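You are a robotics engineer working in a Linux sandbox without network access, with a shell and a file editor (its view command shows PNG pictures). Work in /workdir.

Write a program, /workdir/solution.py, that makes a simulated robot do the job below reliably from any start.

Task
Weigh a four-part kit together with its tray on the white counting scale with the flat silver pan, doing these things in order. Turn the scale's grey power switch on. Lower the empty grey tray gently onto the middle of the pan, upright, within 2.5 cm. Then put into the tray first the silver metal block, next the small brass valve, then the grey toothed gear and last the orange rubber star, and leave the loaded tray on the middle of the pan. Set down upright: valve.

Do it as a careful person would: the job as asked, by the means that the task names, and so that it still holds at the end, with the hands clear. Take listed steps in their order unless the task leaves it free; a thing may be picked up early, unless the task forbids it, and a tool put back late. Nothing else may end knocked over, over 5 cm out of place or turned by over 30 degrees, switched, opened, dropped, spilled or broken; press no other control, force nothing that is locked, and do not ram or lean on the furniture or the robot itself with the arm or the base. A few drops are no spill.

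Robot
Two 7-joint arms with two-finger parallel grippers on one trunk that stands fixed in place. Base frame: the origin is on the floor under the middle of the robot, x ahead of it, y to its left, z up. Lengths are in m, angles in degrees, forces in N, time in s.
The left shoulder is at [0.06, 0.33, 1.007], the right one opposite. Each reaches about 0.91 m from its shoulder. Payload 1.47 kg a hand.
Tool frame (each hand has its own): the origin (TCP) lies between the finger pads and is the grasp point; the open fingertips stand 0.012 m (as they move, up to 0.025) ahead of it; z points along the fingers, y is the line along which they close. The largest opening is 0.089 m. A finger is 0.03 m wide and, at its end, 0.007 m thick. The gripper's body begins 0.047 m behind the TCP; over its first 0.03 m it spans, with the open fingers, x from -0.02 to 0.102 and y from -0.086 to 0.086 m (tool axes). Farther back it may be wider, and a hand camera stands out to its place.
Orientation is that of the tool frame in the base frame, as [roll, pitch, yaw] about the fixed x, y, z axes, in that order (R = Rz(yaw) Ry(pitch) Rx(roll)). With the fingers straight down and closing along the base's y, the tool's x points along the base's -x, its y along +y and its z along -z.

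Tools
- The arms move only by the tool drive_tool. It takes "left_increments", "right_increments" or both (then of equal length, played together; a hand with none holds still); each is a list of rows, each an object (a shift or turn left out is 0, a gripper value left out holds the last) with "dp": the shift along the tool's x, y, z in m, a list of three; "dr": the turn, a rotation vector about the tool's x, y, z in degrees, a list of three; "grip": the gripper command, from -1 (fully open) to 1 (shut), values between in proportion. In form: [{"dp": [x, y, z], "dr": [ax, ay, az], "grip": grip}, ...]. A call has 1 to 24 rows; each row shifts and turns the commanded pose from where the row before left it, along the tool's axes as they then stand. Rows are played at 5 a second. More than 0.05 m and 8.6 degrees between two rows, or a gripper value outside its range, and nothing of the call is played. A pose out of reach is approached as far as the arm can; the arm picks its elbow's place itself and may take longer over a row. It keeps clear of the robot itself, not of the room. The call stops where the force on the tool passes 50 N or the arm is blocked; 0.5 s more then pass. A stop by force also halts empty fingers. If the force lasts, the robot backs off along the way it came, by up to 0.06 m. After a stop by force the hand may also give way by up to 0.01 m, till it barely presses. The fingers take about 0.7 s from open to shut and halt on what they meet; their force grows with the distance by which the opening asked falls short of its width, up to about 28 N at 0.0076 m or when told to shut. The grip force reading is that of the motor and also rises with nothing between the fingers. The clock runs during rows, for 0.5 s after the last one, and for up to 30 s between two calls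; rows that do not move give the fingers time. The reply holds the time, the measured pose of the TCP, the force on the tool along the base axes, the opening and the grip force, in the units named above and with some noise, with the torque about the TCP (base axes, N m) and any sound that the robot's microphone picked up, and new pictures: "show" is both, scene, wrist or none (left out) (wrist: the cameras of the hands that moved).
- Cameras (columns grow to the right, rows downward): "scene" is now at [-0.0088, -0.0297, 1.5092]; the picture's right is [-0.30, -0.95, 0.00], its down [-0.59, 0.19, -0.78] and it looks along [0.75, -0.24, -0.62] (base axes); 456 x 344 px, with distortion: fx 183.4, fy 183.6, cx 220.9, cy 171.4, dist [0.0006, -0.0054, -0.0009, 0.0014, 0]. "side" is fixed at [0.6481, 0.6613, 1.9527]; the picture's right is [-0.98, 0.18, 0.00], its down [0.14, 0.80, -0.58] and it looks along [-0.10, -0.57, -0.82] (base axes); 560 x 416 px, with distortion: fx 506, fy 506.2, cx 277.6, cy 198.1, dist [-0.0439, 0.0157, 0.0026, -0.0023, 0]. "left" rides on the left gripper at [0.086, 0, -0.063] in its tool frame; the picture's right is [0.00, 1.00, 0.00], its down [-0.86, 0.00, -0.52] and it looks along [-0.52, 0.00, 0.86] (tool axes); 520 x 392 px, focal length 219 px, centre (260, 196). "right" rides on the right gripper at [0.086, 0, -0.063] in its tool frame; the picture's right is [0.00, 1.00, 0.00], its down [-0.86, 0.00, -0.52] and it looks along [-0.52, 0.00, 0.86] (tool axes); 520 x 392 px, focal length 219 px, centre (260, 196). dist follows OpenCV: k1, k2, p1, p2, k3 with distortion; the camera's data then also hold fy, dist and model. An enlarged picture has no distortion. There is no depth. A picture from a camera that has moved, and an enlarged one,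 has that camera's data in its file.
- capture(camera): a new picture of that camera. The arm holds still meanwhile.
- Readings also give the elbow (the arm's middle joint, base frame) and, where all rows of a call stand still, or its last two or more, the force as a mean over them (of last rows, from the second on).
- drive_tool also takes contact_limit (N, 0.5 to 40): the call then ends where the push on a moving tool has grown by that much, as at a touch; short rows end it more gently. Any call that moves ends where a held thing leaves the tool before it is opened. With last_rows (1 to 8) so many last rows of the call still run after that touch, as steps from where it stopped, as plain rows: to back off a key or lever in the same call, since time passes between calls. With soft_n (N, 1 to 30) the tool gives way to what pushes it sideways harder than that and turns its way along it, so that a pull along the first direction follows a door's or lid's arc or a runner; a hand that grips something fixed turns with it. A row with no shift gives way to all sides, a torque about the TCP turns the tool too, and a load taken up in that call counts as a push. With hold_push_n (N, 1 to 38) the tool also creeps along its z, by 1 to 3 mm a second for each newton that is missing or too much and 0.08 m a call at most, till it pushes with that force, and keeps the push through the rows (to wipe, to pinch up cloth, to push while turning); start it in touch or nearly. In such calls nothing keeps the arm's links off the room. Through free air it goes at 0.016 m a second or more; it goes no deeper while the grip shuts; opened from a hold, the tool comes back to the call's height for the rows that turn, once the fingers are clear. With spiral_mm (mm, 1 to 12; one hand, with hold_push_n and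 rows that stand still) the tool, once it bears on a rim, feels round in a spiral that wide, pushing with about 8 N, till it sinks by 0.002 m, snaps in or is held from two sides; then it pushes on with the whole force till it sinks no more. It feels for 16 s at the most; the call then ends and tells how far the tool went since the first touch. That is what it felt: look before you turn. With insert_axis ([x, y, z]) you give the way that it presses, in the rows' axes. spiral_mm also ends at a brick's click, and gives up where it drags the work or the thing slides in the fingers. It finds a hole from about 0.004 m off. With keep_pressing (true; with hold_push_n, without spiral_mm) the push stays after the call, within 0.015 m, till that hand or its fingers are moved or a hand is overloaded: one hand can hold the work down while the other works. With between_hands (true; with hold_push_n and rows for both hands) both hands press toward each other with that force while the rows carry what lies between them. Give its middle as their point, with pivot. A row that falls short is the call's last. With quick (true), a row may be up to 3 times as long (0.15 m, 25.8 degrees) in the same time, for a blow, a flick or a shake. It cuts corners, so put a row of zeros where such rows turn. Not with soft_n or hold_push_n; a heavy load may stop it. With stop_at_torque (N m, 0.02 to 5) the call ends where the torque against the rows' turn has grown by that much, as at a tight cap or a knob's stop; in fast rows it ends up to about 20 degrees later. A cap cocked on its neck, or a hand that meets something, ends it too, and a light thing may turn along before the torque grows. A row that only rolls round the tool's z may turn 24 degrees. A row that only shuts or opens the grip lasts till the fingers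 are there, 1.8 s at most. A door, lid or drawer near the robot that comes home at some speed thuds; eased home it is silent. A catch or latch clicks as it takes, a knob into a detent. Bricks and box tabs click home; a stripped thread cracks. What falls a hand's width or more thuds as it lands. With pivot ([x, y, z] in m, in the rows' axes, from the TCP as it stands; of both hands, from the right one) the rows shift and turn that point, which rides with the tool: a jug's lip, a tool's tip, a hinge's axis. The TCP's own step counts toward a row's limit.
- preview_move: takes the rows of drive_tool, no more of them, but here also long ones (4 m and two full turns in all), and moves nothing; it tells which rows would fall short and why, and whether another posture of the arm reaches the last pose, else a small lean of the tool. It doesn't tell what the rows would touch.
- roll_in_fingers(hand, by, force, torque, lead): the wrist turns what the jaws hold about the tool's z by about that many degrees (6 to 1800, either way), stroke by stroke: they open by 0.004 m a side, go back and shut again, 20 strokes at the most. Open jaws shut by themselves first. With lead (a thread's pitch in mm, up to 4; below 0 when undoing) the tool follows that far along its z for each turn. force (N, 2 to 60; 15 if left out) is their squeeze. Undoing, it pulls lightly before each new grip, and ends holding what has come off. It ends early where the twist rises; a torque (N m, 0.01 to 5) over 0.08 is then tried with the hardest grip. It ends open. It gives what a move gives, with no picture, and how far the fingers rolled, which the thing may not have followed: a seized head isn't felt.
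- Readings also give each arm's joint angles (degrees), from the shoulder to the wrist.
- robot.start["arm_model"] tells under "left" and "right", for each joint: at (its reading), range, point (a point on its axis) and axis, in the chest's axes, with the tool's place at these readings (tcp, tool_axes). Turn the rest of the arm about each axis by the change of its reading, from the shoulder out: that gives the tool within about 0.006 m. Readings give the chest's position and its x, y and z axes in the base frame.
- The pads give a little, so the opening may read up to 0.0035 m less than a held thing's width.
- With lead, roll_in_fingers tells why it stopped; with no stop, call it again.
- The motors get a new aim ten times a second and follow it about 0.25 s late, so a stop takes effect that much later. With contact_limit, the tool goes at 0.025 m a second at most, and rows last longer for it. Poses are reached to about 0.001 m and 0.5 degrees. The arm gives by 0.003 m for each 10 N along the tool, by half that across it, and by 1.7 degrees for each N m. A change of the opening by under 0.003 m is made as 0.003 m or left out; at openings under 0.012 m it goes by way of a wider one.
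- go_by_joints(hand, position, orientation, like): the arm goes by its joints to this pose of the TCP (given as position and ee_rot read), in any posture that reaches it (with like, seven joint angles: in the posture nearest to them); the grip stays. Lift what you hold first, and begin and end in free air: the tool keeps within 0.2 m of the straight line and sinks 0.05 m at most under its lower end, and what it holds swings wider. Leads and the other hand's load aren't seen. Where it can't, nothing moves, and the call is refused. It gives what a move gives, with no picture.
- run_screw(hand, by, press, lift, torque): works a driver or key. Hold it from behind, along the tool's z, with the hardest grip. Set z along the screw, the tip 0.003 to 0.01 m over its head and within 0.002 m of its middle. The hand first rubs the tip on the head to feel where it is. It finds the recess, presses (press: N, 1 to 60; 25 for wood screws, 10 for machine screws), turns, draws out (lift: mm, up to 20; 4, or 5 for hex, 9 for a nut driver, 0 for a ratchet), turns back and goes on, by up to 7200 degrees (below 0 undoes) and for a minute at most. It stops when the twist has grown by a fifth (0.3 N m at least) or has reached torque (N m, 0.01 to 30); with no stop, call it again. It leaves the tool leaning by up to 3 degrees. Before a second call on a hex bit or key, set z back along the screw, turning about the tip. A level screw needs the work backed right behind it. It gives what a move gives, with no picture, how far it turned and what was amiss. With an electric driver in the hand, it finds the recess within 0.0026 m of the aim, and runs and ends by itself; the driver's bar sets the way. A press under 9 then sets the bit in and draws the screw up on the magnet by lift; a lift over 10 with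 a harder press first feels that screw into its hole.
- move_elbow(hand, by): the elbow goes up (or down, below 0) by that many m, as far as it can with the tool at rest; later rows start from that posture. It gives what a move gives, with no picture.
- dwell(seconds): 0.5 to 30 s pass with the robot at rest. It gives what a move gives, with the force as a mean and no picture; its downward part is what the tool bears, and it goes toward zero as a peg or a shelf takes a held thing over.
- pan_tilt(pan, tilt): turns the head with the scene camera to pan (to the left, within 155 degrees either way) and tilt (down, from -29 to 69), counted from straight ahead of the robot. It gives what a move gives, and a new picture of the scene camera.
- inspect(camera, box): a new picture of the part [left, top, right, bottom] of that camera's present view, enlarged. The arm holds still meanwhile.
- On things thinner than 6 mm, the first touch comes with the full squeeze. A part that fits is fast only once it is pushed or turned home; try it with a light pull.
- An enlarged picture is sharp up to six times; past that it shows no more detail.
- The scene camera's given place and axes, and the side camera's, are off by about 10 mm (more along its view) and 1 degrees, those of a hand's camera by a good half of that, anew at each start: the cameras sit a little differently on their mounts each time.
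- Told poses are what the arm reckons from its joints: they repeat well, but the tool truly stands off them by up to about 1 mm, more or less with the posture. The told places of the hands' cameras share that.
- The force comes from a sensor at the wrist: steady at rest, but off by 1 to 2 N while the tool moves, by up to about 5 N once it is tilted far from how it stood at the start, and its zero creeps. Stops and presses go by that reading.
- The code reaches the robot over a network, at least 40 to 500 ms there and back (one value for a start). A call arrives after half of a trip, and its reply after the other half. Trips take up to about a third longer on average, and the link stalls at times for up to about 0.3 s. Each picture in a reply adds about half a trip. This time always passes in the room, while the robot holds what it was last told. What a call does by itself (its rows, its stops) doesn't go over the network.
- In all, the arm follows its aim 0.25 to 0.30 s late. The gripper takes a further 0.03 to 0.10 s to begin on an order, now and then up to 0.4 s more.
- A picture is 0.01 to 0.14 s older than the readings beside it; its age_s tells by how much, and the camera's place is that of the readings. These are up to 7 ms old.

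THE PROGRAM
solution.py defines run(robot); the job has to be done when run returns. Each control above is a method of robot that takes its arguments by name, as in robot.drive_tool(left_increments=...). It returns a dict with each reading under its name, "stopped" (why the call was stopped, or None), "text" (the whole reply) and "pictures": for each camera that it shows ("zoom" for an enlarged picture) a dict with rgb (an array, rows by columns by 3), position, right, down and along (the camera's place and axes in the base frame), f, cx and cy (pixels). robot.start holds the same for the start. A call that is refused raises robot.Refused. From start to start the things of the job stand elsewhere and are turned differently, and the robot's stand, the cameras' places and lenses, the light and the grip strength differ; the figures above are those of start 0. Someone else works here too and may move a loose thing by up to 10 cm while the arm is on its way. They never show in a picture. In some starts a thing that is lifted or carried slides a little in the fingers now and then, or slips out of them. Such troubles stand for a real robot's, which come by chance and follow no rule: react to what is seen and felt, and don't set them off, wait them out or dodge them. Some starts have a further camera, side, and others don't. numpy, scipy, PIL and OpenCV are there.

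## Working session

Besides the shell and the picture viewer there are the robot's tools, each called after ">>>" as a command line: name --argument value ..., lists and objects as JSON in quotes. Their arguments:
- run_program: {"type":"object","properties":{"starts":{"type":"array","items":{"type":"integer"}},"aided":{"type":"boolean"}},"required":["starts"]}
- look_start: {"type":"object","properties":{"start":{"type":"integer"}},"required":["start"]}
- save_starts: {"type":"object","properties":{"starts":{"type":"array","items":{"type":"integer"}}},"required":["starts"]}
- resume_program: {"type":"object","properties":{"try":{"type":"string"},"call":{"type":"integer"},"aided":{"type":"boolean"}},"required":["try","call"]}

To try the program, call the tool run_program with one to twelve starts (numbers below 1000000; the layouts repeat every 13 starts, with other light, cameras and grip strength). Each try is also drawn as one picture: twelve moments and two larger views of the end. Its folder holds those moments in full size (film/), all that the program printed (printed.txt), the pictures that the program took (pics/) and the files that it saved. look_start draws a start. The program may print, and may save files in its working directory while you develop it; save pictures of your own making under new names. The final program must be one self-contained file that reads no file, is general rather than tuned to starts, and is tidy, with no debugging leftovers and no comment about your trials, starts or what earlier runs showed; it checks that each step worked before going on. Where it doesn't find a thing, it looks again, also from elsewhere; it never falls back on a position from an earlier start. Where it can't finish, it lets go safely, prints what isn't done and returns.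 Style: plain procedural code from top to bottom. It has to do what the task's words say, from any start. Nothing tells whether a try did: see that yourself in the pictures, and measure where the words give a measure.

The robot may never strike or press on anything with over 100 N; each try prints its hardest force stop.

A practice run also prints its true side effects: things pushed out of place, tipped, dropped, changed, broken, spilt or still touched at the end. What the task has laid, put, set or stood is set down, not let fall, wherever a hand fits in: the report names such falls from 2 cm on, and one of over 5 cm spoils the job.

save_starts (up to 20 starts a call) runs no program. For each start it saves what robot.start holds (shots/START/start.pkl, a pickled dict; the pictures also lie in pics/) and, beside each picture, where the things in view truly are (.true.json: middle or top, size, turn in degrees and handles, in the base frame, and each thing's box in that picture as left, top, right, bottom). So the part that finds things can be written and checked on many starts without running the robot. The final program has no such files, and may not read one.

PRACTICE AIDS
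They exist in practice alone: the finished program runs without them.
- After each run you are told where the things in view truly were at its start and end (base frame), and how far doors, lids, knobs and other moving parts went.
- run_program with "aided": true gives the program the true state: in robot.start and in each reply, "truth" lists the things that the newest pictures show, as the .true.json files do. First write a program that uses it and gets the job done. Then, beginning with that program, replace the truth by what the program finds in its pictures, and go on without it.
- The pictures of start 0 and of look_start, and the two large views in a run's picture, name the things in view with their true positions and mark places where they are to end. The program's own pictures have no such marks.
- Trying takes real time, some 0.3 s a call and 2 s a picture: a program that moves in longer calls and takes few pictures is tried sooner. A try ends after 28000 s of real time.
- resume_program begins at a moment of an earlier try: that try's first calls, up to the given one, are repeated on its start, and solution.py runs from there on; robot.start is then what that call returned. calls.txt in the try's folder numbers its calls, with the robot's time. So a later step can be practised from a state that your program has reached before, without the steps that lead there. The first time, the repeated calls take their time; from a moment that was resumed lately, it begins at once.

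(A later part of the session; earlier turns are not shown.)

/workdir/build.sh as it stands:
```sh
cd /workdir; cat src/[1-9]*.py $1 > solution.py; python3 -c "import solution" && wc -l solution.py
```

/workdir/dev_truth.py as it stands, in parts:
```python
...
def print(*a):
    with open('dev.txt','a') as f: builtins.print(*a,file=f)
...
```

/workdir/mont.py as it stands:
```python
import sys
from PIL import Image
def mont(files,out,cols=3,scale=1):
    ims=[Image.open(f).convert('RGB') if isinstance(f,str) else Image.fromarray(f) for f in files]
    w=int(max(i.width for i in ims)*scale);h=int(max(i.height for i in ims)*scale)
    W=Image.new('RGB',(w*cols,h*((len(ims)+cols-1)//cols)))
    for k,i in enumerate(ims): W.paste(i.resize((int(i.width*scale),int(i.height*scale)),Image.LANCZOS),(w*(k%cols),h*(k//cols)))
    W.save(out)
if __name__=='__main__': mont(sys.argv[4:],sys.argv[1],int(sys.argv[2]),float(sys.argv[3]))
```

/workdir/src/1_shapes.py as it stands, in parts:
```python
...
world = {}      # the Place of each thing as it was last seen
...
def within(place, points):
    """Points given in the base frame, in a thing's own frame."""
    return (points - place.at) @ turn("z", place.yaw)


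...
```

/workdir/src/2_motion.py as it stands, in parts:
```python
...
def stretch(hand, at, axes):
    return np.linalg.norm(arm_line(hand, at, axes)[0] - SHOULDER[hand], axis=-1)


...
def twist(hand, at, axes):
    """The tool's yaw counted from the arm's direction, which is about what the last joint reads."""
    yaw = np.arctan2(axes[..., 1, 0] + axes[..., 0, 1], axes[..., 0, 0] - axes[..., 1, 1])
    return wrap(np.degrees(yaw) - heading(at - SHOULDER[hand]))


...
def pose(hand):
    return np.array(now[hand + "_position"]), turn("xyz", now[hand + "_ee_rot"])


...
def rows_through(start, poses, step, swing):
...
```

>>> run_program --starts '[1,2,3,4,5,7]' --aided true

```text
start 1: the program ran to its end; ended at 343 s after 152 calls; force stops 0; side effects: none; picture: runs/009_start1/film.png
truly, at the start (base frame, m): counting scale power switch middle [0.576, 0.053, 0.843], turned to 0.0 degrees (shut 0.0, open 90.0); counting tray middle [0.811, -0.376, 0.82], turned -90.0 degrees; scale pan top [0.73, -0.05, 0.926], turned -90.0 degrees; valve block middle [0.753, 0.212, 0.822], turned 131.0 degrees; counting tray top [0.811, -0.376, 0.804], turned -90.0 degrees; poppet valve middle [0.52, -0.055, 0.82], turned -162.0 degrees; hardened pump gear middle [0.601, 0.375, 0.809], turned 7.0 degrees; coupling spider middle [0.528, 0.295, 0.807], turned -154.0 degrees; poppet stem middle [0.52, -0.055, 0.854], slid to -0.0 (shut 0.0, open 0.008); counting scale sample button middle [0.579, -0.105, 0.84], slid to -0.0 (shut 0.0, open 0.004); counting scale tare button middle [0.579, -0.045, 0.84], slid to -0.0 (shut 0.0, open 0.004)
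truly, at the end (base frame, m): counting scale power switch middle [0.576, 0.054, 0.843], turned to 90.0 degrees (shut 0.0, open 90.0); counting tray middle [0.729, -0.05, 0.945], turned 0.0 degrees; scale pan top [0.73, -0.05, 0.925], turned -90.0 degrees; valve block middle [0.752, -0.086, 0.952], turned 165.0 degrees; counting tray top [0.729, -0.05, 0.929], turned 0.0 degrees; poppet valve middle [0.766, -0.005, 0.949], turned 165.0 degrees; hardened pump gear middle [0.699, -0.019, 0.938], turned -15.0 degrees; coupling spider middle [0.686, -0.09, 0.936], turned 147.0 degrees
truly, parts that move: counting scale power switch turns from 0 (shut) to 90 (open) degrees: 0 at the start, 0 to 90 on the way, 90 at the end; poppet stem slides from 0 (shut) to 8 (open) mm: -0 at the start, -0 to -0 on the way, -0 at the end; counting scale sample button slides from 0 (shut) to 4 (open) mm: -0 at the start, -0 to -0 on the way, -0 at the end; counting scale tare button slides from 0 (shut) to 4 (open) mm: -0 at the start, -0 to -0 on the way, -0 at the end; scale pan slides from 0 (shut) to 5 (open) mm: -0 at the start, -0 to 0.5 on the way, 0.5 at the end; length gauge power switch turns from 0 (shut) to 90 (open) degrees: 0 at the start, 0 to 0 on the way, 0 at the end; length gauge probe slides from 0 (shut) to 80 (open) mm: 0 at the start, 0 to 0 on the way, 0 at the end; coils drawer slides from 0 (shut) to 359 (open) mm: 0 at the start, 0 to 0 on the way, 0 at the end

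start 2: the program ran to its end; ended at 316 s after 162 calls; force stops 0; side effects: none; picture: runs/009_start2/film.png
truly, at the start (base frame, m): counting scale power switch middle [0.426, -0.147, 0.843], turned to 0.0 degrees (shut 0.0, open 90.0); counting tray middle [0.486, -0.548, 0.82], turned -90.0 degrees; scale pan top [0.58, -0.25, 0.926], turned -90.0 degrees; valve block middle [0.374, -0.051, 0.822], turned 60.0 degrees; counting tray top [0.486, -0.548, 0.804], turned -90.0 degrees; poppet valve middle [0.436, 0.21, 0.82], turned 98.0 degrees; hardened pump gear middle [0.39, 0.329, 0.809], turned 89.0 degrees; coupling spider middle [0.631, -0.051, 0.807], turned -54.0 degrees; counting scale sample button middle [0.429, -0.305, 0.84], slid to -0.0 (shut 0.0, open 0.004); counting scale tare button middle [0.429, -0.245, 0.84], slid to -0.0 (shut 0.0, open 0.004); scale pan middle [0.58, -0.25, 0.921], slid to -0.0 (shut 0.0, open 0.005); poppet stem middle [0.436, 0.21, 0.854], slid to -0.0 (shut 0.0, open 0.008)
truly, at the end (base frame, m): counting scale power switch middle [0.426, -0.147, 0.843], turned to 90.0 degrees (shut 0.0, open 90.0); counting tray middle [0.58, -0.251, 0.945], turned 0.0 degrees; scale pan top [0.58, -0.25, 0.925], turned -90.0 degrees; valve block middle [0.608, -0.291, 0.952], turned 0.0 degrees; counting tray top [0.58, -0.251, 0.929], turned 0.0 degrees; poppet valve middle [0.623, -0.207, 0.949], turned 110.0 degrees; hardened pump gear middle [0.553, -0.219, 0.938], turned 15.0 degrees; coupling spider middle [0.54, -0.301, 0.936], turned -153.0 degrees; air decay tester sealing pad middle [0.62, 0.41, 1.06], slid to 0.0 (shut 0.0, open 0.08); air decay tester power switch middle [0.466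, 0.533, 0.843], turned to 0.0 degrees (shut 0.0, open 90.0); air decay tester test button middle [0.469, 0.455, 0.841], slid to -0.0 (shut 0.0, open 0.004); counting scale sample button middle [0.429, -0.305, 0.84], slid to -0.0 (shut 0.0, open 0.004)
truly, parts that move: counting scale power switch turns from 0 (shut) to 90 (open) degrees: 0 at the start, 0 to 90 on the way, 90 at the end; counting scale sample button slides from 0 (shut) to 4 (open) mm: -0 at the start, -0 to -0 on the way, -0 at the end; counting scale tare button slides from 0 (shut) to 4 (open) mm: -0 at the start, -0 to -0 on the way, -0 at the end; scale pan slides from 0 (shut) to 5 (open) mm: -0 at the start, -0 to 0.5 on the way, 0.5 at the end; poppet stem slides from 0 (shut) to 8 (open) mm: -0 at the start, -0 to -0 on the way, -0 at the end; air decay tester sealing pad slides from 0 (shut) to 80 (open) mm: 0 at the start, 0 to 0 on the way, 0 at the end; air decay tester test button slides from 0 (shut) to 4 (open) mm: -0 at the start, -0 to -0 on the way, -0 at the end; air decay tester power switch turns from 0 (shut) to 90 (open) degrees: 0 at the start, 0 to 0 on the way, 0 at the end

start 3: the program ran to its end; ended at 351 s after 177 calls; force stops 0; side effects: none; picture: runs/009_start3/film.png
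truly, at the start (base frame, m): counting scale power switch middle [0.444, -0.37, 0.843], turned to 0.0 degrees (shut 0.0, open 90.0); counting tray middle [0.142, -0.675, 0.82], turned -135.0 degrees; scale pan top [0.481, -0.552, 0.926], turned -135.0 degrees; valve block middle [0.63, -0.2, 0.822], turned -169.0 degrees; counting tray top [0.142, -0.675, 0.804], turned -135.0 degrees; poppet valve middle [0.566, -0.274, 0.82], turned 47.0 degrees; hardened pump gear middle [0.704, -0.099, 0.809], turned 13.0 degrees; coupling spider middle [0.651, -0.418, 0.807], turned -61.0 degrees; scale pan middle [0.481, -0.552, 0.921], slid to -0.0 (shut 0.0, open 0.005); counting scale tare button middle [0.377, -0.441, 0.84], slid to -0.0 (shut 0.0, open 0.004); counting scale sample button middle [0.335, -0.484, 0.84], slid to -0.0 (shut 0.0, open 0.004); poppet stem middle [0.566, -0.274, 0.854], slid to -0.0 (shut 0.0, open 0.008)
truly, at the end (base frame, m): counting scale power switch middle [0.445, -0.369, 0.843], turned to 89.9 degrees (shut 0.0, open 90.0); counting tray middle [0.482, -0.552, 0.945], turned -45.0 degrees; scale pan top [0.481, -0.552, 0.925], turned -135.0 degrees; valve block middle [0.474, -0.6, 0.952], turned 135.0 degrees; counting tray top [0.482, -0.552, 0.929], turned -45.0 degrees; poppet valve middle [0.545, -0.553, 0.949], turned -45.0 degrees; hardened pump gear middle [0.485, -0.51, 0.938], turned -60.0 degrees; coupling spider middle [0.423, -0.556, 0.936], turned -162.0 degrees; scale pan middle [0.481, -0.552, 0.92], slid to 0.0005 (shut 0.0, open 0.005); poppet stem middle [0.545, -0.553, 0.983], slid to -0.0 (shut 0.0, open 0.008); counting scale sample button middle [0.335, -0.484, 0.84], slid to -0.0 (shut 0.0, open 0.004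); counting scale tare button middle [0.377, -0.441, 0.84], slid to -0.0 (shut 0.0, open 0.004)
truly, parts that move: counting scale power switch turns from 0 (shut) to 90 (open) degrees: 0 at the start, 0 to 90 on the way, 89.9 at the end; scale pan slides from 0 (shut) to 5 (open) mm: -0 at the start, -0 to 0.5 on the way, 0.5 at the end; counting scale tare button slides from 0 (shut) to 4 (open) mm: -0 at the start, -0 to -0 on the way, -0 at the end; counting scale sample button slides from 0 (shut) to 4 (open) mm: -0 at the start, -0 to -0 on the way, -0 at the end; poppet stem slides from 0 (shut) to 8 (open) mm: -0 at the start, -0 to -0 on the way, -0 at the end; length gauge power switch turns from 0 (shut) to 90 (open) degrees: 0 at the start, 0 to 0 on the way, 0 at the end; length gauge probe slides from 0 (shut) to 80 (open) mm: 0 at the start, 0 to 0 on the way, 0 at the end; coils drawer slides from 0 (shut) to 359 (open) mm: 0 at the start, 0 to 0 on the way, 0 at the end

start 4: the program ran to its end; ended at 195 s after 128 calls; force stops 0; side effects: none; picture: runs/009_start4/film.png
truly, at the start (base frame, m): counting scale power switch middle [0.476, 0.053, 0.843], turned to 0.0 degrees (shut 0.0, open 90.0); counting tray middle [0.502, -0.303, 0.82], turned -90.0 degrees; scale pan top [0.63, -0.05, 0.926], turned -90.0 degrees; valve block middle [0.712, 0.172, 0.822], turned -100.0 degrees; counting tray top [0.502, -0.303, 0.804], turned -90.0 degrees; poppet valve middle [0.66, 0.285, 0.82], turned 120.0 degrees; hardened pump gear middle [0.481, 0.576, 0.809], turned -101.0 degrees; coupling spider middle [0.612, 0.165, 0.807], turned -47.0 degrees; counting scale sample button middle [0.479, -0.105, 0.84], slid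 to -0.0 (shut 0.0, open 0.004); counting scale tare button middle [0.479, -0.045, 0.84], slid to -0.0 (shut 0.0, open 0.004); scale pan middle [0.63, -0.05, 0.921], slid to -0.0 (shut 0.0, open 0.005)
truly, at the end (base frame, m): counting scale power switch middle [0.476, 0.053, 0.843], turned to 90.0 degrees (shut 0.0, open 90.0); counting tray middle [0.631, -0.049, 0.946], turned 0.0 degrees; scale pan top [0.63, -0.05, 0.926], turned -90.0 degrees; valve block middle [0.712, 0.172, 0.822], turned -100.0 degrees; counting tray top [0.631, -0.049, 0.93], turned 0.0 degrees; poppet valve middle [0.66, 0.285, 0.82], turned 120.0 degrees; hardened pump gear middle [0.481, 0.576, 0.809], turned -101.0 degrees; coupling spider middle [0.612, 0.165, 0.807], turned -47.0 degrees; air decay tester sealing pad middle [0.67, 0.61, 1.06], slid to 0.0 (shut 0.0, open 0.08); air decay tester test button middle [0.519, 0.655, 0.841], slid to -0.0 (shut 0.0, open 0.004); length gauge power switch middle [0.516, -0.697, 0.843], turned to 0.0 degrees (shut 0.0, open 90.0); length gauge probe middle [0.65, -0.77, 1.099], slid to 0.0 (shut 0.0, open 0.08)
truly, parts that move: counting scale power switch turns from 0 (shut) to 90 (open) degrees: 0 at the start, 0 to 90 on the way, 90 at the end; counting scale sample button slides from 0 (shut) to 4 (open) mm: -0 at the start, -0 to -0 on the way, -0 at the end; counting scale tare button slides from 0 (shut) to 4 (open) mm: -0 at the start, -0 to -0 on the way, -0 at the end; scale pan slides from 0 (shut) to 5 (open) mm: -0 at the start, -0 to 0.1 on the way, 0.1 at the end; air decay tester sealing pad slides from 0 (shut) to 80 (open) mm: 0 at the start, 0 to 0 on the way, 0 at the end; air decay tester test button slides from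 0 (shut) to 4 (open) mm: -0 at the start, -0 to -0 on the way, -0 at the end; length gauge power switch turns from 0 (shut) to 90 (open) degrees: 0 at the start, 0 to 0 on the way, 0 at the end; length gauge probe slides from 0 (shut) to 80 (open) mm: 0 at the start, 0 to 0 on the way, 0 at the end

start 5: the program ran to its end; ended at 339 s after 193 calls; force stops 0; side effects: stock spider tipped; picture: runs/009_start5/film.png
truly, at the start (base frame, m): counting scale power switch middle [0.526, 0.053, 0.843], turned to 0.0 degrees (shut 0.0, open 90.0); counting tray middle [0.742, -0.388, 0.82], turned -90.0 degrees; scale pan top [0.68, -0.05, 0.926], turned -90.0 degrees; valve block middle [0.524, 0.148, 0.822], turned -127.0 degrees; counting tray top [0.742, -0.388, 0.804], turned -90.0 degrees; poppet valve middle [0.61, 0.165, 0.82], turned -53.0 degrees; hardened pump gear middle [0.465, 0.355, 0.809], turned -14.0 degrees; coupling spider middle [0.719, 0.21, 0.807], turned -109.0 degrees; counting scale sample button middle [0.529, -0.105, 0.84], slid to -0.0 (shut 0.0, open 0.004); counting scale tare button middle [0.529, -0.045, 0.84], slid to -0.0 (shut 0.0, open 0.004); poppet stem middle [0.61, 0.165, 0.854], slid to -0.0 (shut 0.0, open 0.008); scale pan middle [0.68, -0.05, 0.921], slid to -0.0 (shut 0.0, open 0.005)
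truly, at the end (base frame, m): counting scale power switch middle [0.526, 0.054, 0.843], turned to 90.0 degrees (shut 0.0, open 90.0); counting tray middle [0.68, -0.051, 0.945], turned 0.0 degrees; scale pan top [0.68, -0.05, 0.925], turned -90.0 degrees; valve block middle [0.716, -0.083, 0.952], turned -90.0 degrees; counting tray top [0.68, -0.051, 0.929], turned 0.0 degrees; poppet valve middle [0.724, -0.003, 0.949], turned -9.0 degrees; hardened pump gear middle [0.652, -0.015, 0.938], turned -23.0 degrees; coupling spider middle [0.649, -0.095, 0.936], turned 172.0 degrees
truly, parts that move: counting scale power switch turns from 0 (shut) to 90 (open) degrees: 0 at the start, 0 to 90 on the way, 90 at the end; counting scale sample button slides from 0 (shut) to 4 (open) mm: -0 at the start, -0 to -0 on the way, -0 at the end; counting scale tare button slides from 0 (shut) to 4 (open) mm: -0 at the start, -0 to -0 on the way, -0 at the end; poppet stem slides from 0 (shut) to 8 (open) mm: -0 at the start, -0 to -0 on the way, -0 at the end; scale pan slides from 0 (shut) to 5 (open) mm: -0 at the start, -0 to 0.6 on the way, 0.5 at the end; length gauge power switch turns from 0 (shut) to 90 (open) degrees: 0 at the start, 0 to 0 on the way, 0 at the end; length gauge probe slides from 0 (shut) to 80 (open) mm: 0 at the start, 0 to 0 on the way, 0 at the end; coils drawer slides from 0 (shut) to 359 (open) mm: 0 at the start, 0 to 0 on the way, 0 at the end

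start 7: the program ran to its end; ended at 78 s after 49 calls; force stops 0; side effects: none; picture: runs/009_start7/film.png
truly, at the start (base frame, m): counting scale power switch middle [0.326, -0.147, 0.843], turned to 0.0 degrees (shut 0.0, open 90.0); counting tray middle [0.381, -0.561, 0.82], turned -90.0 degrees; scale pan top [0.48, -0.25, 0.926], turned -90.0 degrees; valve block middle [0.55, 0.173, 0.822], turned -140.0 degrees; counting tray top [0.381, -0.561, 0.804], turned -90.0 degrees; poppet valve middle [0.31, -0.21, 0.82], turned 45.0 degrees; hardened pump gear middle [0.376, -0.057, 0.809], turned -48.0 degrees; coupling spider middle [0.371, 0.14, 0.807], turned -131.0 degrees; scale pan middle [0.48, -0.25, 0.921], slid to -0.0 (shut 0.0, open 0.005); poppet stem middle [0.31, -0.21, 0.854], slid to -0.0 (shut 0.0, open 0.008); counting scale sample button middle [0.329, -0.305, 0.84], slid to -0.0 (shut 0.0, open 0.004); counting scale tare button middle [0.329, -0.245, 0.84], slid to -0.0 (shut 0.0, open 0.004)
truly, at the end (base frame, m): counting scale power switch middle [0.326, -0.147, 0.843], turned to 0.0 degrees (shut 0.0, open 90.0); counting tray middle [0.381, -0.561, 0.82], turned -90.0 degrees; scale pan top [0.48, -0.25, 0.926], turned -90.0 degrees; valve block middle [0.55, 0.173, 0.822], turned -140.0 degrees; counting tray top [0.381, -0.561, 0.804], turned -90.0 degrees; poppet valve middle [0.31, -0.21, 0.82], turned 45.0 degrees; hardened pump gear middle [0.376, -0.057, 0.809], turned -48.0 degrees; coupling spider middle [0.371, 0.14, 0.807], turned -131.0 degrees; air decay tester sealing pad middle [0.52, 0.41, 1.06], slid to 0.0 (shut 0.0, open 0.08); air decay tester test button middle [0.369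, 0.455, 0.841], slid to -0.0 (shut 0.0, open 0.004); counting scale sample button middle [0.329, -0.305, 0.84], slid to -0.0 (shut 0.0, open 0.004); scale pan middle [0.48, -0.25, 0.921], slid to -0.0 (shut 0.0, open 0.005); counting scale tare button middle [0.329, -0.245, 0.84], slid to -0.0 (shut 0.0, open 0.004)
truly, parts that move: counting scale power switch turns from 0 (shut) to 90 (open) degrees: 0 at the start, 0 to 0 on the way, 0 at the end; scale pan slides from 0 (shut) to 5 (open) mm: -0 at the start, -0 to -0 on the way, -0 at the end; poppet stem slides from 0 (shut) to 8 (open) mm: -0 at the start, -0 to -0 on the way, -0 at the end; counting scale sample button slides from 0 (shut) to 4 (open) mm: -0 at the start, -0 to -0 on the way, -0 at the end; counting scale tare button slides from 0 (shut) to 4 (open) mm: -0 at the start, -0 to -0 on the way, -0 at the end; air decay tester sealing pad slides from 0 (shut) to 80 (open) mm: 0 at the start, 0 to 0 on the way, 0 at the end; air decay tester test button slides from 0 (shut) to 4 (open) mm: -0 at the start, -0 to -0 on the way, -0 at the end; length gauge power switch turns from 0 (shut) to 90 (open) degrees: 0 at the start, 0 to 0 on the way, 0 at the end
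```

```bash
cd /workdir; for s in 4 5 7; do echo == $s; cut -c1-170 runs/009_start$s/dev.txt | sed 's/stopped in row//;s/the force on the tool changed by as much as was asked; the commanded//'; done; for s in 1 2 3; do echo == $s; grep -v -e 'stop' -e truth -e 'grip True' runs/009_start$s/dev.txt; done
```

```text
== 4
   stop 100.5 left  12 (left hand): the torque grew by the amount asked; the commanded pose is now the me ['heard: click'] [0.448, 0.0481, 0.8461] [-1.1, 0.
121.6 tray right cost 2.8 open 0.028 lean 0 twist -94 -18 [0.    0.    0.126] 9.3s
   grip True 0.0041 20.6
   stop 151.8 right  19 (right hand):  [] [0.6308, -0.147, 0.9598] [0.4, -0.1, -1.5] 0.0
   truth 164.3 tray [ 0.631 -0.049  0.926] 0.0 tilt 0
block no plan
block no plan
not done: no hand can take the block
{'left': [5.4, -2.6, -6.0, 0.3, -0.1, 0.2], 'right': [-0.2, -0.7, -14.1, 0.1, -0.0, 0.1]}
== 5
   stop 81.9 left  12 (left hand): the torque grew by the amount asked; the commanded pose is now the me ['heard: click'] [0.498, 0.0491, 0.8455] [-0.8, 0.6
100.0 tray right cost 2.1 open 0.028 lean 8 twist -2 63 [0.    0.    0.126] 12.1s
   grip True 0.0039 26.3
   stop 125.0 right  16 (right hand):  [] [0.6023, -0.0506, 0.9655] [-0.4, -0.4, -0.7] 0
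   stop 126.5 right  4 (right hand):   [] [0.6022, -0.0505, 0.9652] [-0.2, -0.5, -0.2] 0
   truth 136.4 tray [ 0.68  -0.051  0.926] 0.0 tilt 0
142.9 block left cost 8.6 open 0.089 lean 40 twist -16 32 [ 0.036 -0.033  0.13 ] 15.8s
   grip True 0.0698 27.2
   stop 167.5 left  17 (left hand):   [] [0.7138, -0.0828, 0.967] [-0.4, 0.3, -1.1] 0.06
   stop 168.9 left  4 (left hand):  p [] [0.7137, -0.0827, 0.9671] [-0.6, 0.7, -0.1] 0.0
   truth 177.7 block [ 0.716 -0.083  0.93 ] -90.0 tilt 0
177.7 valve left cost 5.2 open 0.056 lean 32 twist -27 27 [0.044 0.047 0.13 ] 3.5s
   grip True 0.0316 27.9
   stop 202.3 left  19 (left hand):   [] [0.7193, -0.0031, 0.9753] [-0.1, 0.3, 1.3] 0.03
   truth 210.6 valve [ 0.724 -0.003  0.93 ] -9.0 tilt 0
210.6 gear left cost 2.8 open 0.083 lean 16 twist 2 30 [-0.028  0.035  0.13 ] 2.4s
   grip True 0.0585 27.6
   stop 238.0 left  19 (left hand):   [] [0.6505, -0.0146, 0.9562] [-0.7, 0.4, -1.1] 0.0
   truth 246.0 gear [ 0.652 -0.015  0.929] -23.0 tilt 0
246.0 star left cost 4.0 open 0.065 lean 24 twist -1 26 [-0.032 -0.045  0.13 ] 1.6s
   grip False 0.0651 0.0
missed the star
264.3 star left cost 4.0 open 0.065 lean 24 twist -1 26 [-0.032 -0.045  0.129] 1.5s
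   truth 268.8 star [0.714 0.298 0.8  ] -122.0 tilt 0
268.8 star left cost 4.0 open 0.065 lean 24 twist -1 26 [-0.032 -0.045  0.129] 1.7s
   grip True 0.0386 27.4
   stop 286.7 left  17 (left hand): the held thing left the tool; the commanded pose is now the measured  ['heard: thud'] [0.6771, 0.0938, 1.0396] [-0.4, 0.
the star slipped out of the fingers
   truth 294.2 star [0.694 0.165 0.8  ] 109.0 tilt 180
   truth 296.7 star [0.694 0.165 0.8  ] 109.0 tilt 180
   truth 300.1 star [0.694 0.165 0.8  ] 109.0 tilt 180
300.1 star left cost 4.5 open 0.065 lean 24 twist -59 26 [-0.032 -0.045  0.129] 2.1s
   truth 306.6 star [0.694 0.165 0.8  ] 109.0 tilt 180
   grip True 0.0378 27.7
   stop 326.1 left  18 (left hand):   [] [0.6453, -0.0943, 0.9596] [-0.1, 0.2, 1.8] 0.03
   truth 334.1 star [ 0.649 -0.095  0.929] 172.0 tilt 180
done
{'left': [-1.8, -4.7, -7.6, 0.3, -0.1, -0.3], 'right': [2.0, -3.1, -11.4, -0.4, 0.3, -0.1]}
== 7
not done: the switch is out of reach
{'left': [-0.3, -0.5, -11.8, 0.2, -0.5, -0.3], 'right': [8.2, -6.8, 0.9, -0.2, -0.3, 0.7]}
== 1
115.1 tray right cost 3.3 open 0.028 lean 16 twist -86 -15 [0.    0.    0.126] 9.4s
158.8 block left cost 10.0 open 0.074 lean 40 twist -40 16 [ 0.023 -0.036  0.13 ] 11.7s
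204.7 valve right cost 5.9 open 0.056 lean 32 twist 17 -10 [0.035 0.044 0.13 ] 15.2s
248.1 gear left cost 4.7 open 0.083 lean 24 twist 2 14 [-0.029  0.032  0.13 ] 11.0s
294.5 star right cost 13.4 open 0.065 lean 24 twist 11 -16 [-0.045 -0.04   0.13 ] 8.6s
done
{'left': [4.0, 0.9, -0.9, 0.6, -0.1, 0.0], 'right': [4.4, -5.0, 8.8, 0.2, -0.1, 0.1]}
== 2
69.8 block right cost 3.2 open 0.074 lean -24 twist 18 -43 [-0.1   0.31  0.  ] 13.5s
133.6 tray right cost 1.8 open 0.028 lean 0 twist -56 2 [0.    0.    0.126] 1.5s
168.4 block right cost 3.7 open 0.074 lean 0 twist -43 -4 [ 0.028 -0.041  0.13 ] 5.0s
202.1 valve right cost 2.5 open 0.056 lean 8 twist -67 -12 [0.044 0.043 0.13 ] 3.1s
237.3 gear right cost 2.9 open 0.083 lean 16 twist -4 -28 [-0.028  0.031  0.13 ] 3.2s
274.0 star right cost 6.3 open 0.065 lean -16 twist 78 1 [-0.04  -0.049  0.13 ] 2.8s
done
{'left': [-0.7, -2.5, 2.9, -0.3, -0.1, 0.1], 'right': [-1.5, -1.9, -0.7, -0.4, 0.0, -0.6]}
== 3
102.4 tray right cost 1.8 open 0.028 lean 0 twist 20 70 [0.    0.    0.126] 12.5s
139.2 block right cost 3.4 open 0.074 lean 0 twist -2 -12 [ 0.029 -0.039  0.13 ] 3.4s
176.9 valve right cost 1.9 open 0.056 lean 0 twist 1 -20 [0.045 0.045 0.13 ] 3.3s
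   grip False 0.0556 0.1
missed the valve
196.2 valve right cost 1.9 open 0.056 lean 0 twist 1 -20 [0.045 0.045 0.13 ] 3.5s
201.3 valve right cost 1.9 open 0.056 lean 0 twist 3 -20 [0.045 0.045 0.13 ] 3.7s
the valve slipped out of the fingers
233.2 valve right cost 1.9 open 0.056 lean 0 twist 35 -20 [0.045 0.045 0.13 ] 3.7s
269.6 gear right cost 3.3 open 0.083 lean 16 twist -7 -37 [-0.027  0.033  0.13 ] 2.6s
308.2 star right cost 5.4 open 0.065 lean -8 twist 55 -23 [-0.039 -0.043  0.13 ] 2.0s
done
{'left': [-1.6, -3.4, -10.8, -0.2, 0.4, -0.1], 'right': [6.6, -2.0, -2.5, -0.1, -0.5, 0.2]}
```

```bash
cd /workdir && cut -c1-190 runs/009_start3/dev.txt | sed 's/stopped in row//;s/the force on the tool changed by as much as was asked; the commanded//' | sed -n 9,24p; sed -n 1,400p runs/009_start3/calls.txt | awk 'NR>=96 && NR<=128' | cut -c1-150
```

```text
   truth 176.9 block [ 0.474 -0.6    0.93 ] 135.0 tilt 0
176.9 valve right cost 1.9 open 0.056 lean 0 twist 1 -20 [0.045 0.045 0.13 ] 3.3s
   grip False 0.0556 0.1
missed the valve
196.2 valve right cost 1.9 open 0.056 lean 0 twist 1 -20 [0.045 0.045 0.13 ] 3.5s
   truth 201.3 valve [ 0.53  -0.219  0.8  ] 46.0 tilt 0
201.3 valve right cost 1.9 open 0.056 lean 0 twist 3 -20 [0.045 0.045 0.13 ] 3.7s
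   grip True 0.032 27.3
   stop 218.1 right  4 (right hand): the held thing left the tool; the commanded pose is now the measured  [] [0.5298, -0.2197, 0.9402] [0.3, -0.7, -0.5] 0.0
the valve slipped out of the fingers
233.2 valve right cost 1.9 open 0.056 lean 0 twist 35 -20 [0.045 0.045 0.13 ] 3.7s
   grip True 0.032 28.0
   stop 260.6 right  19 (right hand):  [] [0.5445, -0.5523, 0.9705] [-0.3, -0.6, -1.5] 0.032
   truth 269.6 valve [ 0.545 -0.553  0.93 ] -45.0 tilt 0
269.6 gear right cost 3.3 open 0.083 lean 16 twist -7 -37 [-0.027  0.033  0.13 ] 2.6s
   grip True 0.0576 27.9
96 194.4 s drive_tool
97 196.2 s drive_tool
98 197.4 s preview_move
99 198.6 s drive_tool
100 201.3 s drive_tool
101 201.6 s capture
102 203.0 s preview_move
103 204.2 s drive_tool
104 207.4 s drive_tool
105 207.6 s capture
106 209.1 s drive_tool
107 213.2 s drive_tool
108 214.8 s drive_tool
109 216.6 s drive_tool
110 218.1 s drive_tool
111 219.6 s drive_tool
112 221.6 s drive_tool
113 223.0 s drive_tool
114 223.3 s preview_move
115 225.6 s drive_tool
116 225.8 s capture
117 226.2 s preview_move
118 229.4 s drive_tool
119 229.6 s capture
120 230.0 s preview_move
121 233.2 s drive_tool
122 233.4 s capture
123 234.8 s preview_move
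124 236.2 s drive_tool
125 239.8 s drive_tool
126 240.0 s capture
127 241.5 s drive_tool
128 245.6 s drive_tool
```

View /workdir/runs/009_start3/film.png

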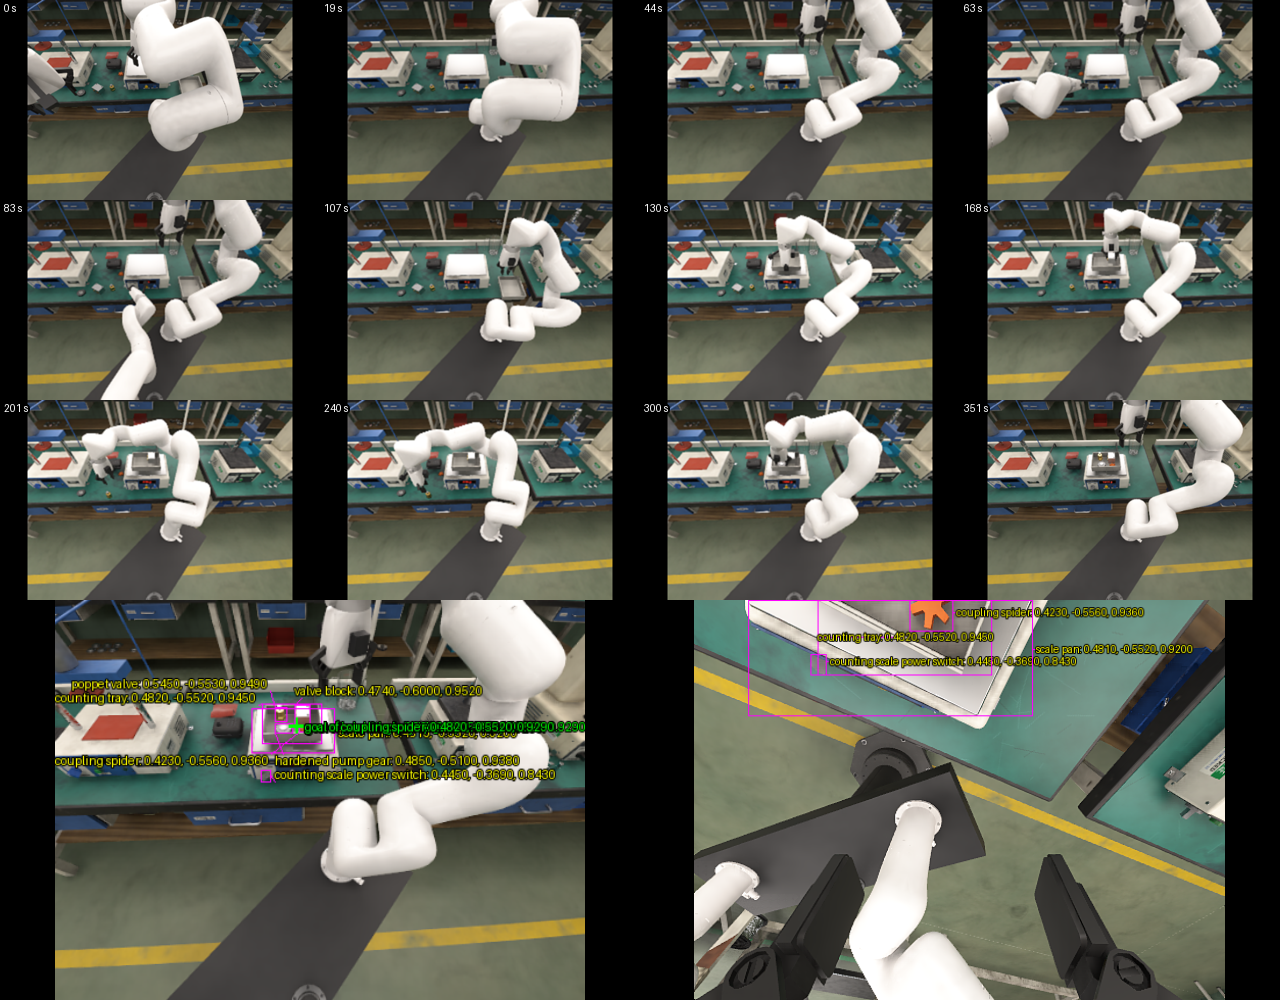

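```bash
cd /workdir && cat > t1.py <<'E'
import pickle,numpy as np
from mont import mont
ims=[]
for s,t0,t1,nm in((3,176,208,'poppet valve'),(5,246,300,'coupling spider')):
    L=pickle.load(open(f'runs/009_start{s}/log.pkl','rb'))['log']
    for e in L:
        if t0<=e['clock']<=t1:
            print(s,e['clock'],[t.get('centre') for t in e['raw'] if t['name']==nm]);ims.append(e['view']['rgb'])
mont(ims,'v/m.png',4,.7)
E
python3 t1.py; tail -32 runs/009_start4/calls.txt | cut -c1-200 | tail -12;  tail -18 runs/009_start7/calls.txt | cut -c1-200
```

```text
3 176.9 [[0.566, -0.274, 0.82]]
3 183.4 [[0.566, -0.274, 0.82]]
3 201.3 [[0.53, -0.219, 0.82]]
3 207.4 [[0.53, -0.219, 0.82]]
5 246.0 [[0.719, 0.21, 0.807]]
5 251.8 [[0.719, 0.21, 0.807]]
5 268.8 [[0.714, 0.298, 0.807]]
5 273.8 [[0.714, 0.298, 0.807]]
5 294.2 [[0.694, 0.165, 0.807]]
5 296.7 [[0.694, 0.165, 0.807]]
117 189.2 s preview_move
118 189.7 s preview_move
119 190.1 s preview_move
120 190.6 s preview_move
121 191.0 s preview_move
122 191.4 s preview_move
123 191.9 s preview_move
124 192.3 s preview_move
125 192.8 s preview_move
126 193.3 s preview_move
127 193.7 s preview_move
128 195.1 s drive_tool
32 47.7 s capture
33 48.1 s preview_move
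34 52.2 s drive_tool
35 52.5 s capture
36 52.9 s preview_move
37 56.9 s drive_tool
38 57.2 s capture
39 57.6 s preview_move
40 62.4 s drive_tool
41 62.7 s capture
42 63.1 s preview_move
43 68.0 s drive_tool
44 68.2 s capture
45 72.7 s preview_move
46 73.0 s preview_move
47 73.2 s preview_move
48 73.5 s preview_move
49 78.3 s drive_tool
```

View /workdir/v/m.png

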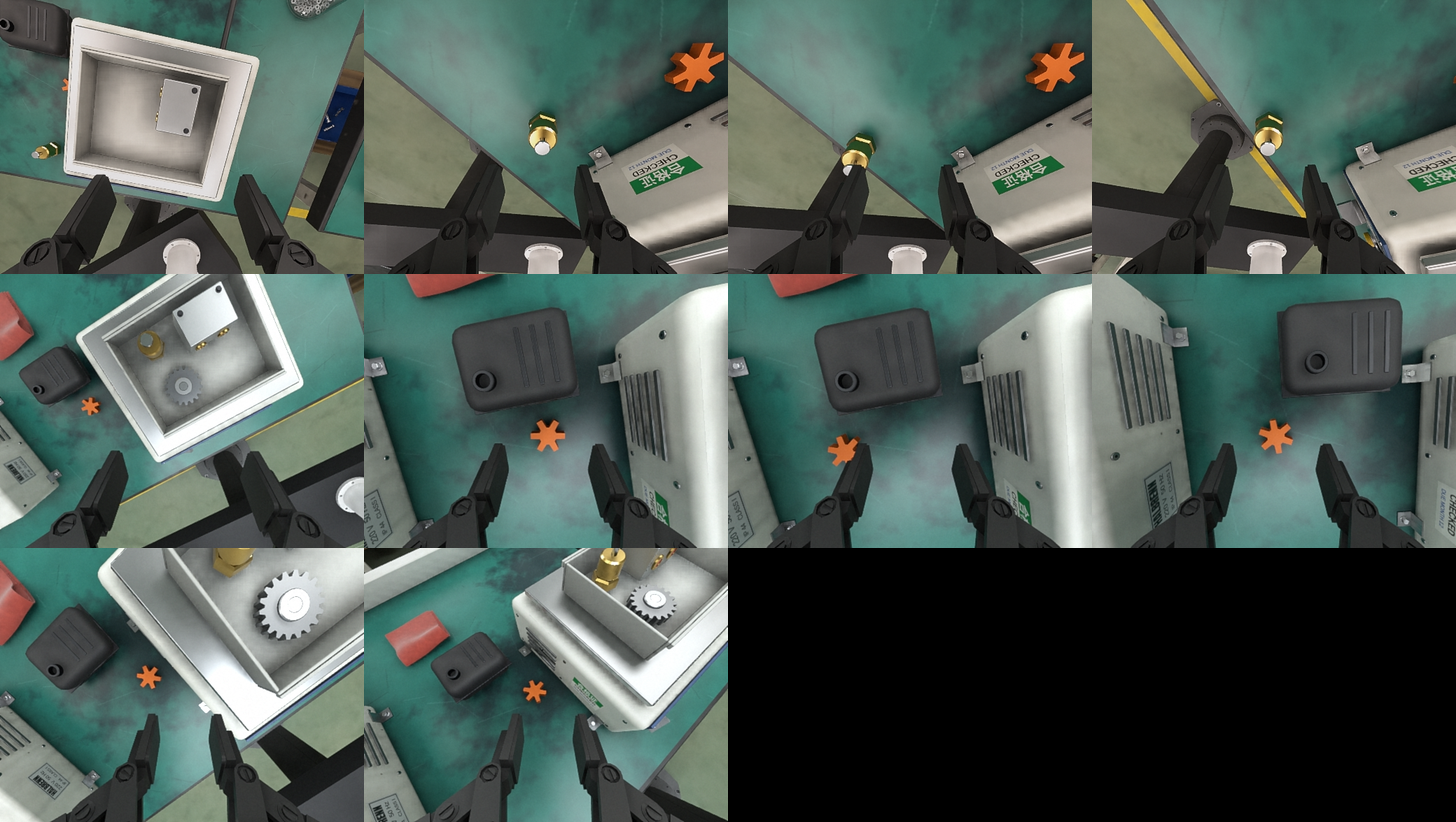

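```bash
cd /workdir
cat >> dev_truth.py <<'E'
def playable(robot, hand, poses):
    rows = rows_through(pose(hand), poses, 2.0, 100.0)
    try: t=robot.preview_move(**{hand + "_increments": rows})["text"]
    except robot.Refused as e: print('   refused',len(rows),e);return False
    if "fall short" in t: print('   short',hand,len(rows),t[:500].replace('\n',' '),[(within(world['scale'],p[0]).round(2).tolist(),int(twist(hand,*p)),round(float(stretch(hand,*p)),3)) for p in poses])
    return "fall short" not in t
E
sh build.sh dev_truth.py
```

```text
923 solution.py
```

>>> run_program --starts '[4,7]' --aided true

```text
start 4: the program ran to its end; ended at 196 s after 128 calls; force stops 0; side effects: none; picture: runs/010_start4/film.png
truly, at the start (base frame, m): counting scale power switch middle [0.476, 0.053, 0.843], turned to 0.0 degrees (shut 0.0, open 90.0); counting tray middle [0.502, -0.303, 0.82], turned -90.0 degrees; scale pan top [0.63, -0.05, 0.926], turned -90.0 degrees; valve block middle [0.712, 0.172, 0.822], turned -100.0 degrees; counting tray top [0.502, -0.303, 0.804], turned -90.0 degrees; poppet valve middle [0.66, 0.285, 0.82], turned 120.0 degrees; hardened pump gear middle [0.481, 0.576, 0.809], turned -101.0 degrees; coupling spider middle [0.612, 0.165, 0.807], turned -47.0 degrees; counting scale sample button middle [0.479, -0.105, 0.84], slid to -0.0 (shut 0.0, open 0.004); counting scale tare button middle [0.479, -0.045, 0.84], slid to -0.0 (shut 0.0, open 0.004); scale pan middle [0.63, -0.05, 0.921], slid to -0.0 (shut 0.0, open 0.005)
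truly, at the end (base frame, m): counting scale power switch middle [0.476, 0.053, 0.843], turned to 89.9 degrees (shut 0.0, open 90.0); counting tray middle [0.63, -0.05, 0.946], turned 0.0 degrees; scale pan top [0.63, -0.05, 0.926], turned -90.0 degrees; valve block middle [0.712, 0.172, 0.822], turned -100.0 degrees; counting tray top [0.63, -0.05, 0.93], turned 0.0 degrees; poppet valve middle [0.66, 0.285, 0.82], turned 120.0 degrees; hardened pump gear middle [0.481, 0.576, 0.809], turned -101.0 degrees; coupling spider middle [0.612, 0.165, 0.807], turned -47.0 degrees; air decay tester sealing pad middle [0.67, 0.61, 1.06], slid to 0.0 (shut 0.0, open 0.08); air decay tester test button middle [0.519, 0.655, 0.841], slid to -0.0 (shut 0.0, open 0.004); length gauge power switch middle [0.516, -0.697, 0.843], turned to 0.0 degrees (shut 0.0, open 90.0); length gauge probe middle [0.65, -0.77, 1.099], slid to 0.0 (shut 0.0, open 0.08)
truly, parts that move: counting scale power switch turns from 0 (shut) to 90 (open) degrees: 0 at the start, 0 to 89.9 on the way, 89.9 at the end; counting scale sample button slides from 0 (shut) to 4 (open) mm: -0 at the start, -0 to -0 on the way, -0 at the end; counting scale tare button slides from 0 (shut) to 4 (open) mm: -0 at the start, -0 to -0 on the way, -0 at the end; scale pan slides from 0 (shut) to 5 (open) mm: -0 at the start, -0 to 0.1 on the way, 0.1 at the end; air decay tester sealing pad slides from 0 (shut) to 80 (open) mm: 0 at the start, 0 to 0 on the way, 0 at the end; air decay tester test button slides from 0 (shut) to 4 (open) mm: -0 at the start, -0 to -0 on the way, -0 at the end; length gauge power switch turns from 0 (shut) to 90 (open) degrees: 0 at the start, 0 to 0 on the way, 0 at the end; length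 gauge probe slides from 0 (shut) to 80 (open) mm: 0 at the start, 0 to 0 on the way, 0 at the end

start 7: the program ran to its end; ended at 79 s after 49 calls; force stops 0; side effects: none; picture: runs/010_start7/film.png
truly, at the start (base frame, m): counting scale power switch middle [0.326, -0.147, 0.843], turned to 0.0 degrees (shut 0.0, open 90.0); counting tray middle [0.381, -0.561, 0.82], turned -90.0 degrees; scale pan top [0.48, -0.25, 0.926], turned -90.0 degrees; valve block middle [0.55, 0.173, 0.822], turned -140.0 degrees; counting tray top [0.381, -0.561, 0.804], turned -90.0 degrees; poppet valve middle [0.31, -0.21, 0.82], turned 45.0 degrees; hardened pump gear middle [0.376, -0.057, 0.809], turned -48.0 degrees; coupling spider middle [0.371, 0.14, 0.807], turned -131.0 degrees; scale pan middle [0.48, -0.25, 0.921], slid to -0.0 (shut 0.0, open 0.005); poppet stem middle [0.31, -0.21, 0.854], slid to -0.0 (shut 0.0, open 0.008); counting scale sample button middle [0.329, -0.305, 0.84], slid to -0.0 (shut 0.0, open 0.004); counting scale tare button middle [0.329, -0.245, 0.84], slid to -0.0 (shut 0.0, open 0.004)
truly, at the end (base frame, m): counting scale power switch middle [0.326, -0.147, 0.843], turned to 0.0 degrees (shut 0.0, open 90.0); counting tray middle [0.381, -0.561, 0.82], turned -90.0 degrees; scale pan top [0.48, -0.25, 0.926], turned -90.0 degrees; valve block middle [0.55, 0.173, 0.822], turned -140.0 degrees; counting tray top [0.381, -0.561, 0.804], turned -90.0 degrees; poppet valve middle [0.31, -0.21, 0.82], turned 45.0 degrees; hardened pump gear middle [0.376, -0.057, 0.809], turned -48.0 degrees; coupling spider middle [0.371, 0.14, 0.807], turned -131.0 degrees; air decay tester sealing pad middle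 [0.52, 0.41, 1.06], slid to 0.0 (shut 0.0, open 0.08); air decay tester test button middle [0.369, 0.455, 0.841], slid to -0.0 (shut 0.0, open 0.004); counting scale sample button middle [0.329, -0.305, 0.84], slid to -0.0 (shut 0.0, open 0.004); scale pan middle [0.48, -0.25, 0.921], slid to -0.0 (shut 0.0, open 0.005); counting scale tare button middle [0.329, -0.245, 0.84], slid to -0.0 (shut 0.0, open 0.004)
truly, parts that move: counting scale power switch turns from 0 (shut) to 90 (open) degrees: 0 at the start, 0 to 0 on the way, 0 at the end; scale pan slides from 0 (shut) to 5 (open) mm: -0 at the start, -0 to -0 on the way, -0 at the end; poppet stem slides from 0 (shut) to 8 (open) mm: -0 at the start, -0 to -0 on the way, -0 at the end; counting scale sample button slides from 0 (shut) to 4 (open) mm: -0 at the start, -0 to -0 on the way, -0 at the end; counting scale tare button slides from 0 (shut) to 4 (open) mm: -0 at the start, -0 to -0 on the way, -0 at the end; air decay tester sealing pad slides from 0 (shut) to 80 (open) mm: 0 at the start, 0 to 0 on the way, 0 at the end; air decay tester test button slides from 0 (shut) to 4 (open) mm: -0 at the start, -0 to -0 on the way, -0 at the end; length gauge power switch turns from 0 (shut) to 90 (open) degrees: 0 at the start, 0 to 0 on the way, 0 at the end
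```

```bash
cd /workdir && grep short runs/010_start4/dev.txt | sed -n '1p;27p' | cut -c1-1300; grep -c short runs/010_start4/dev.txt;  grep short runs/010_start7/dev.txt | sed -n '1p;3p' | cut -c1-1200; python3 -c "
import pickle,numpy as np
st=pickle.load(open('shots/0/start.pkl','rb'))
m=st['arm_model']['left']
for k,v in m.items():
    if k=='joints':
        for j in v: print(j)
    else: print(k,v)
"
```

```text
   short right 6 right hand would fall short: row 5, 6 (row 5: joint 1 at its end (1 is at the shoulder); short by 0.025 m and 12.0 degrees; another posture of the arm reaches the last pose) [([-0.15, 0.08, 0.24], 59, 0.487), ([-0.13, 0.11, 0.25], 38, 0.486), ([-0.11, 0.15, 0.25], 17, 0.501), ([-0.08, 0.19, 0.25], -3, 0.534), ([-0.06, 0.23, 0.25], -24, 0.585), ([-0.06, 0.23, 0.25], -24, 0.585)]
   short left 19 left hand would fall short: row 3, 4, 5, 6, 7, 8, 9, 10, 11, 12, 13, 14, 15, 16, 17, 18, 19 (row 3: joint 5, 6 at its end (1 is at the shoulder); short by 0.028 m and 3.0 degrees; another posture of the arm reaches the last pose) [([-0.34, 0.55, 0.36], -18, 0.442), ([-0.24, 0.47, 0.33], 18, 0.457), ([-0.14, 0.39, 0.29], 48, 0.504), ([-0.03, 0.31, 0.26], 72, 0.567), ([0.07, 0.23, 0.22], 93, 0.635), ([0.07, 0.23, 0.21], 93, 0.634), ([0.08, 0.22, 0.18], 93, 0.632), ([0.08, 0.22, 0.11], 93, 0.611), ([0.08, 0.22, 0.03], 93, 0.598), ([0.08, 0.22, 0.18], 93, 0.632), ([0.07, 0.23, 0.21], 93, 0.634), ([0.06, 0.23, 0.23], 93, 0.634), ([0.06, 0.23, 0.24], 93, 0.634), ([0.05, 0.16, 0.24], 30, 0.705), ([0.04, 0.1, 0.24], -32, 0.718), ([0.03, 0.03, 0.24], -95, 0.67), ([0.02, -0.04, 0.24], -159, 0.635), ([0.02, -0.04, 0.19], -159, 0.618), ([0.02, -0.04, 0.16], -159, 0.609)]
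56
   short right 6 right hand would fall short: row 5, 6 (row 5: the arm would meet the robot's body; short by 0.028 m and 15.0 degrees; no clear posture reaches the last pose from here; it does with the tool turned by [-14.0, 21.0, -16.0] degrees about the base axes) [([-0.16, -0.21, 0.28], -74, 0.38), ([-0.19, -0.17, 0.27], -54, 0.315), ([-0.22, -0.13, 0.25], -36, 0.253), ([-0.25, -0.09, 0.24], -21, 0.233), ([-0.28, -0.05, 0.22], -11, 0.227), ([-0.28, -0.05, 0.19], -11, 0.202)]
   short right 6 right hand would fall short: row 5, 6 (row 5: the arm would meet the robot's body; short by 0.021 m and 10.0 degrees; no clear posture reaches the last pose from here; it does with the tool turned by [-16.0, 21.0, -14.0] degrees about the base axes) [([-0.16, -0.21, 0.28], -74, 0.38), ([-0.19, -0.17, 0.27], -53, 0.317), ([-0.23, -0.13, 0.25], -35, 0.26), ([-0.26, -0.09, 0.24], -21, 0.234), ([-0.3, -0.05, 0.22], -13, 0.246), ([-0.3, -0.05, 0.2], -13, 0.225)]
at [55.48, -18.3, -16.66, 109.24, -5.2, 88.3, -140.29]
range [[-175.0, 175.0], [-116.0, 118.0], [-175.0, 175.0], [-3.0, 181.0], [-175.0, 175.0], [-95.0, 178.0], [-175.0, 175.0]]
point [[0.06, 0.33, 0.0], [0.06, 0.33, 0.0], [0.0079, 0.4058, 0.2782], [0.0473, 0.375, 0.294], [0.3166, 0.1599, 0.3612], [0.3166, 0.1599, 0.3612], [0.3751, 0.1113, 0.2643]]
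axis [[0.0, 0.0, -1.0], [0.8239, 0.5667, 0.0], [0.1779, -0.2587, -0.9494], [0.6352, 0.7671, -0.09], [-0.7683, 0.6395, 0.029], [0.6398, 0.7686, 0.0006], [-0.0009, 0.0, 1.0]]
slides [False, False, False, False, False, False, False]
tcp [0.3753, 0.1113, 0.1145]
tool_axes [[-1.0, 0.0012, -0.0009], [0.0012, 1.0, 0.0], [0.0009, 0.0, -1.0]]
```

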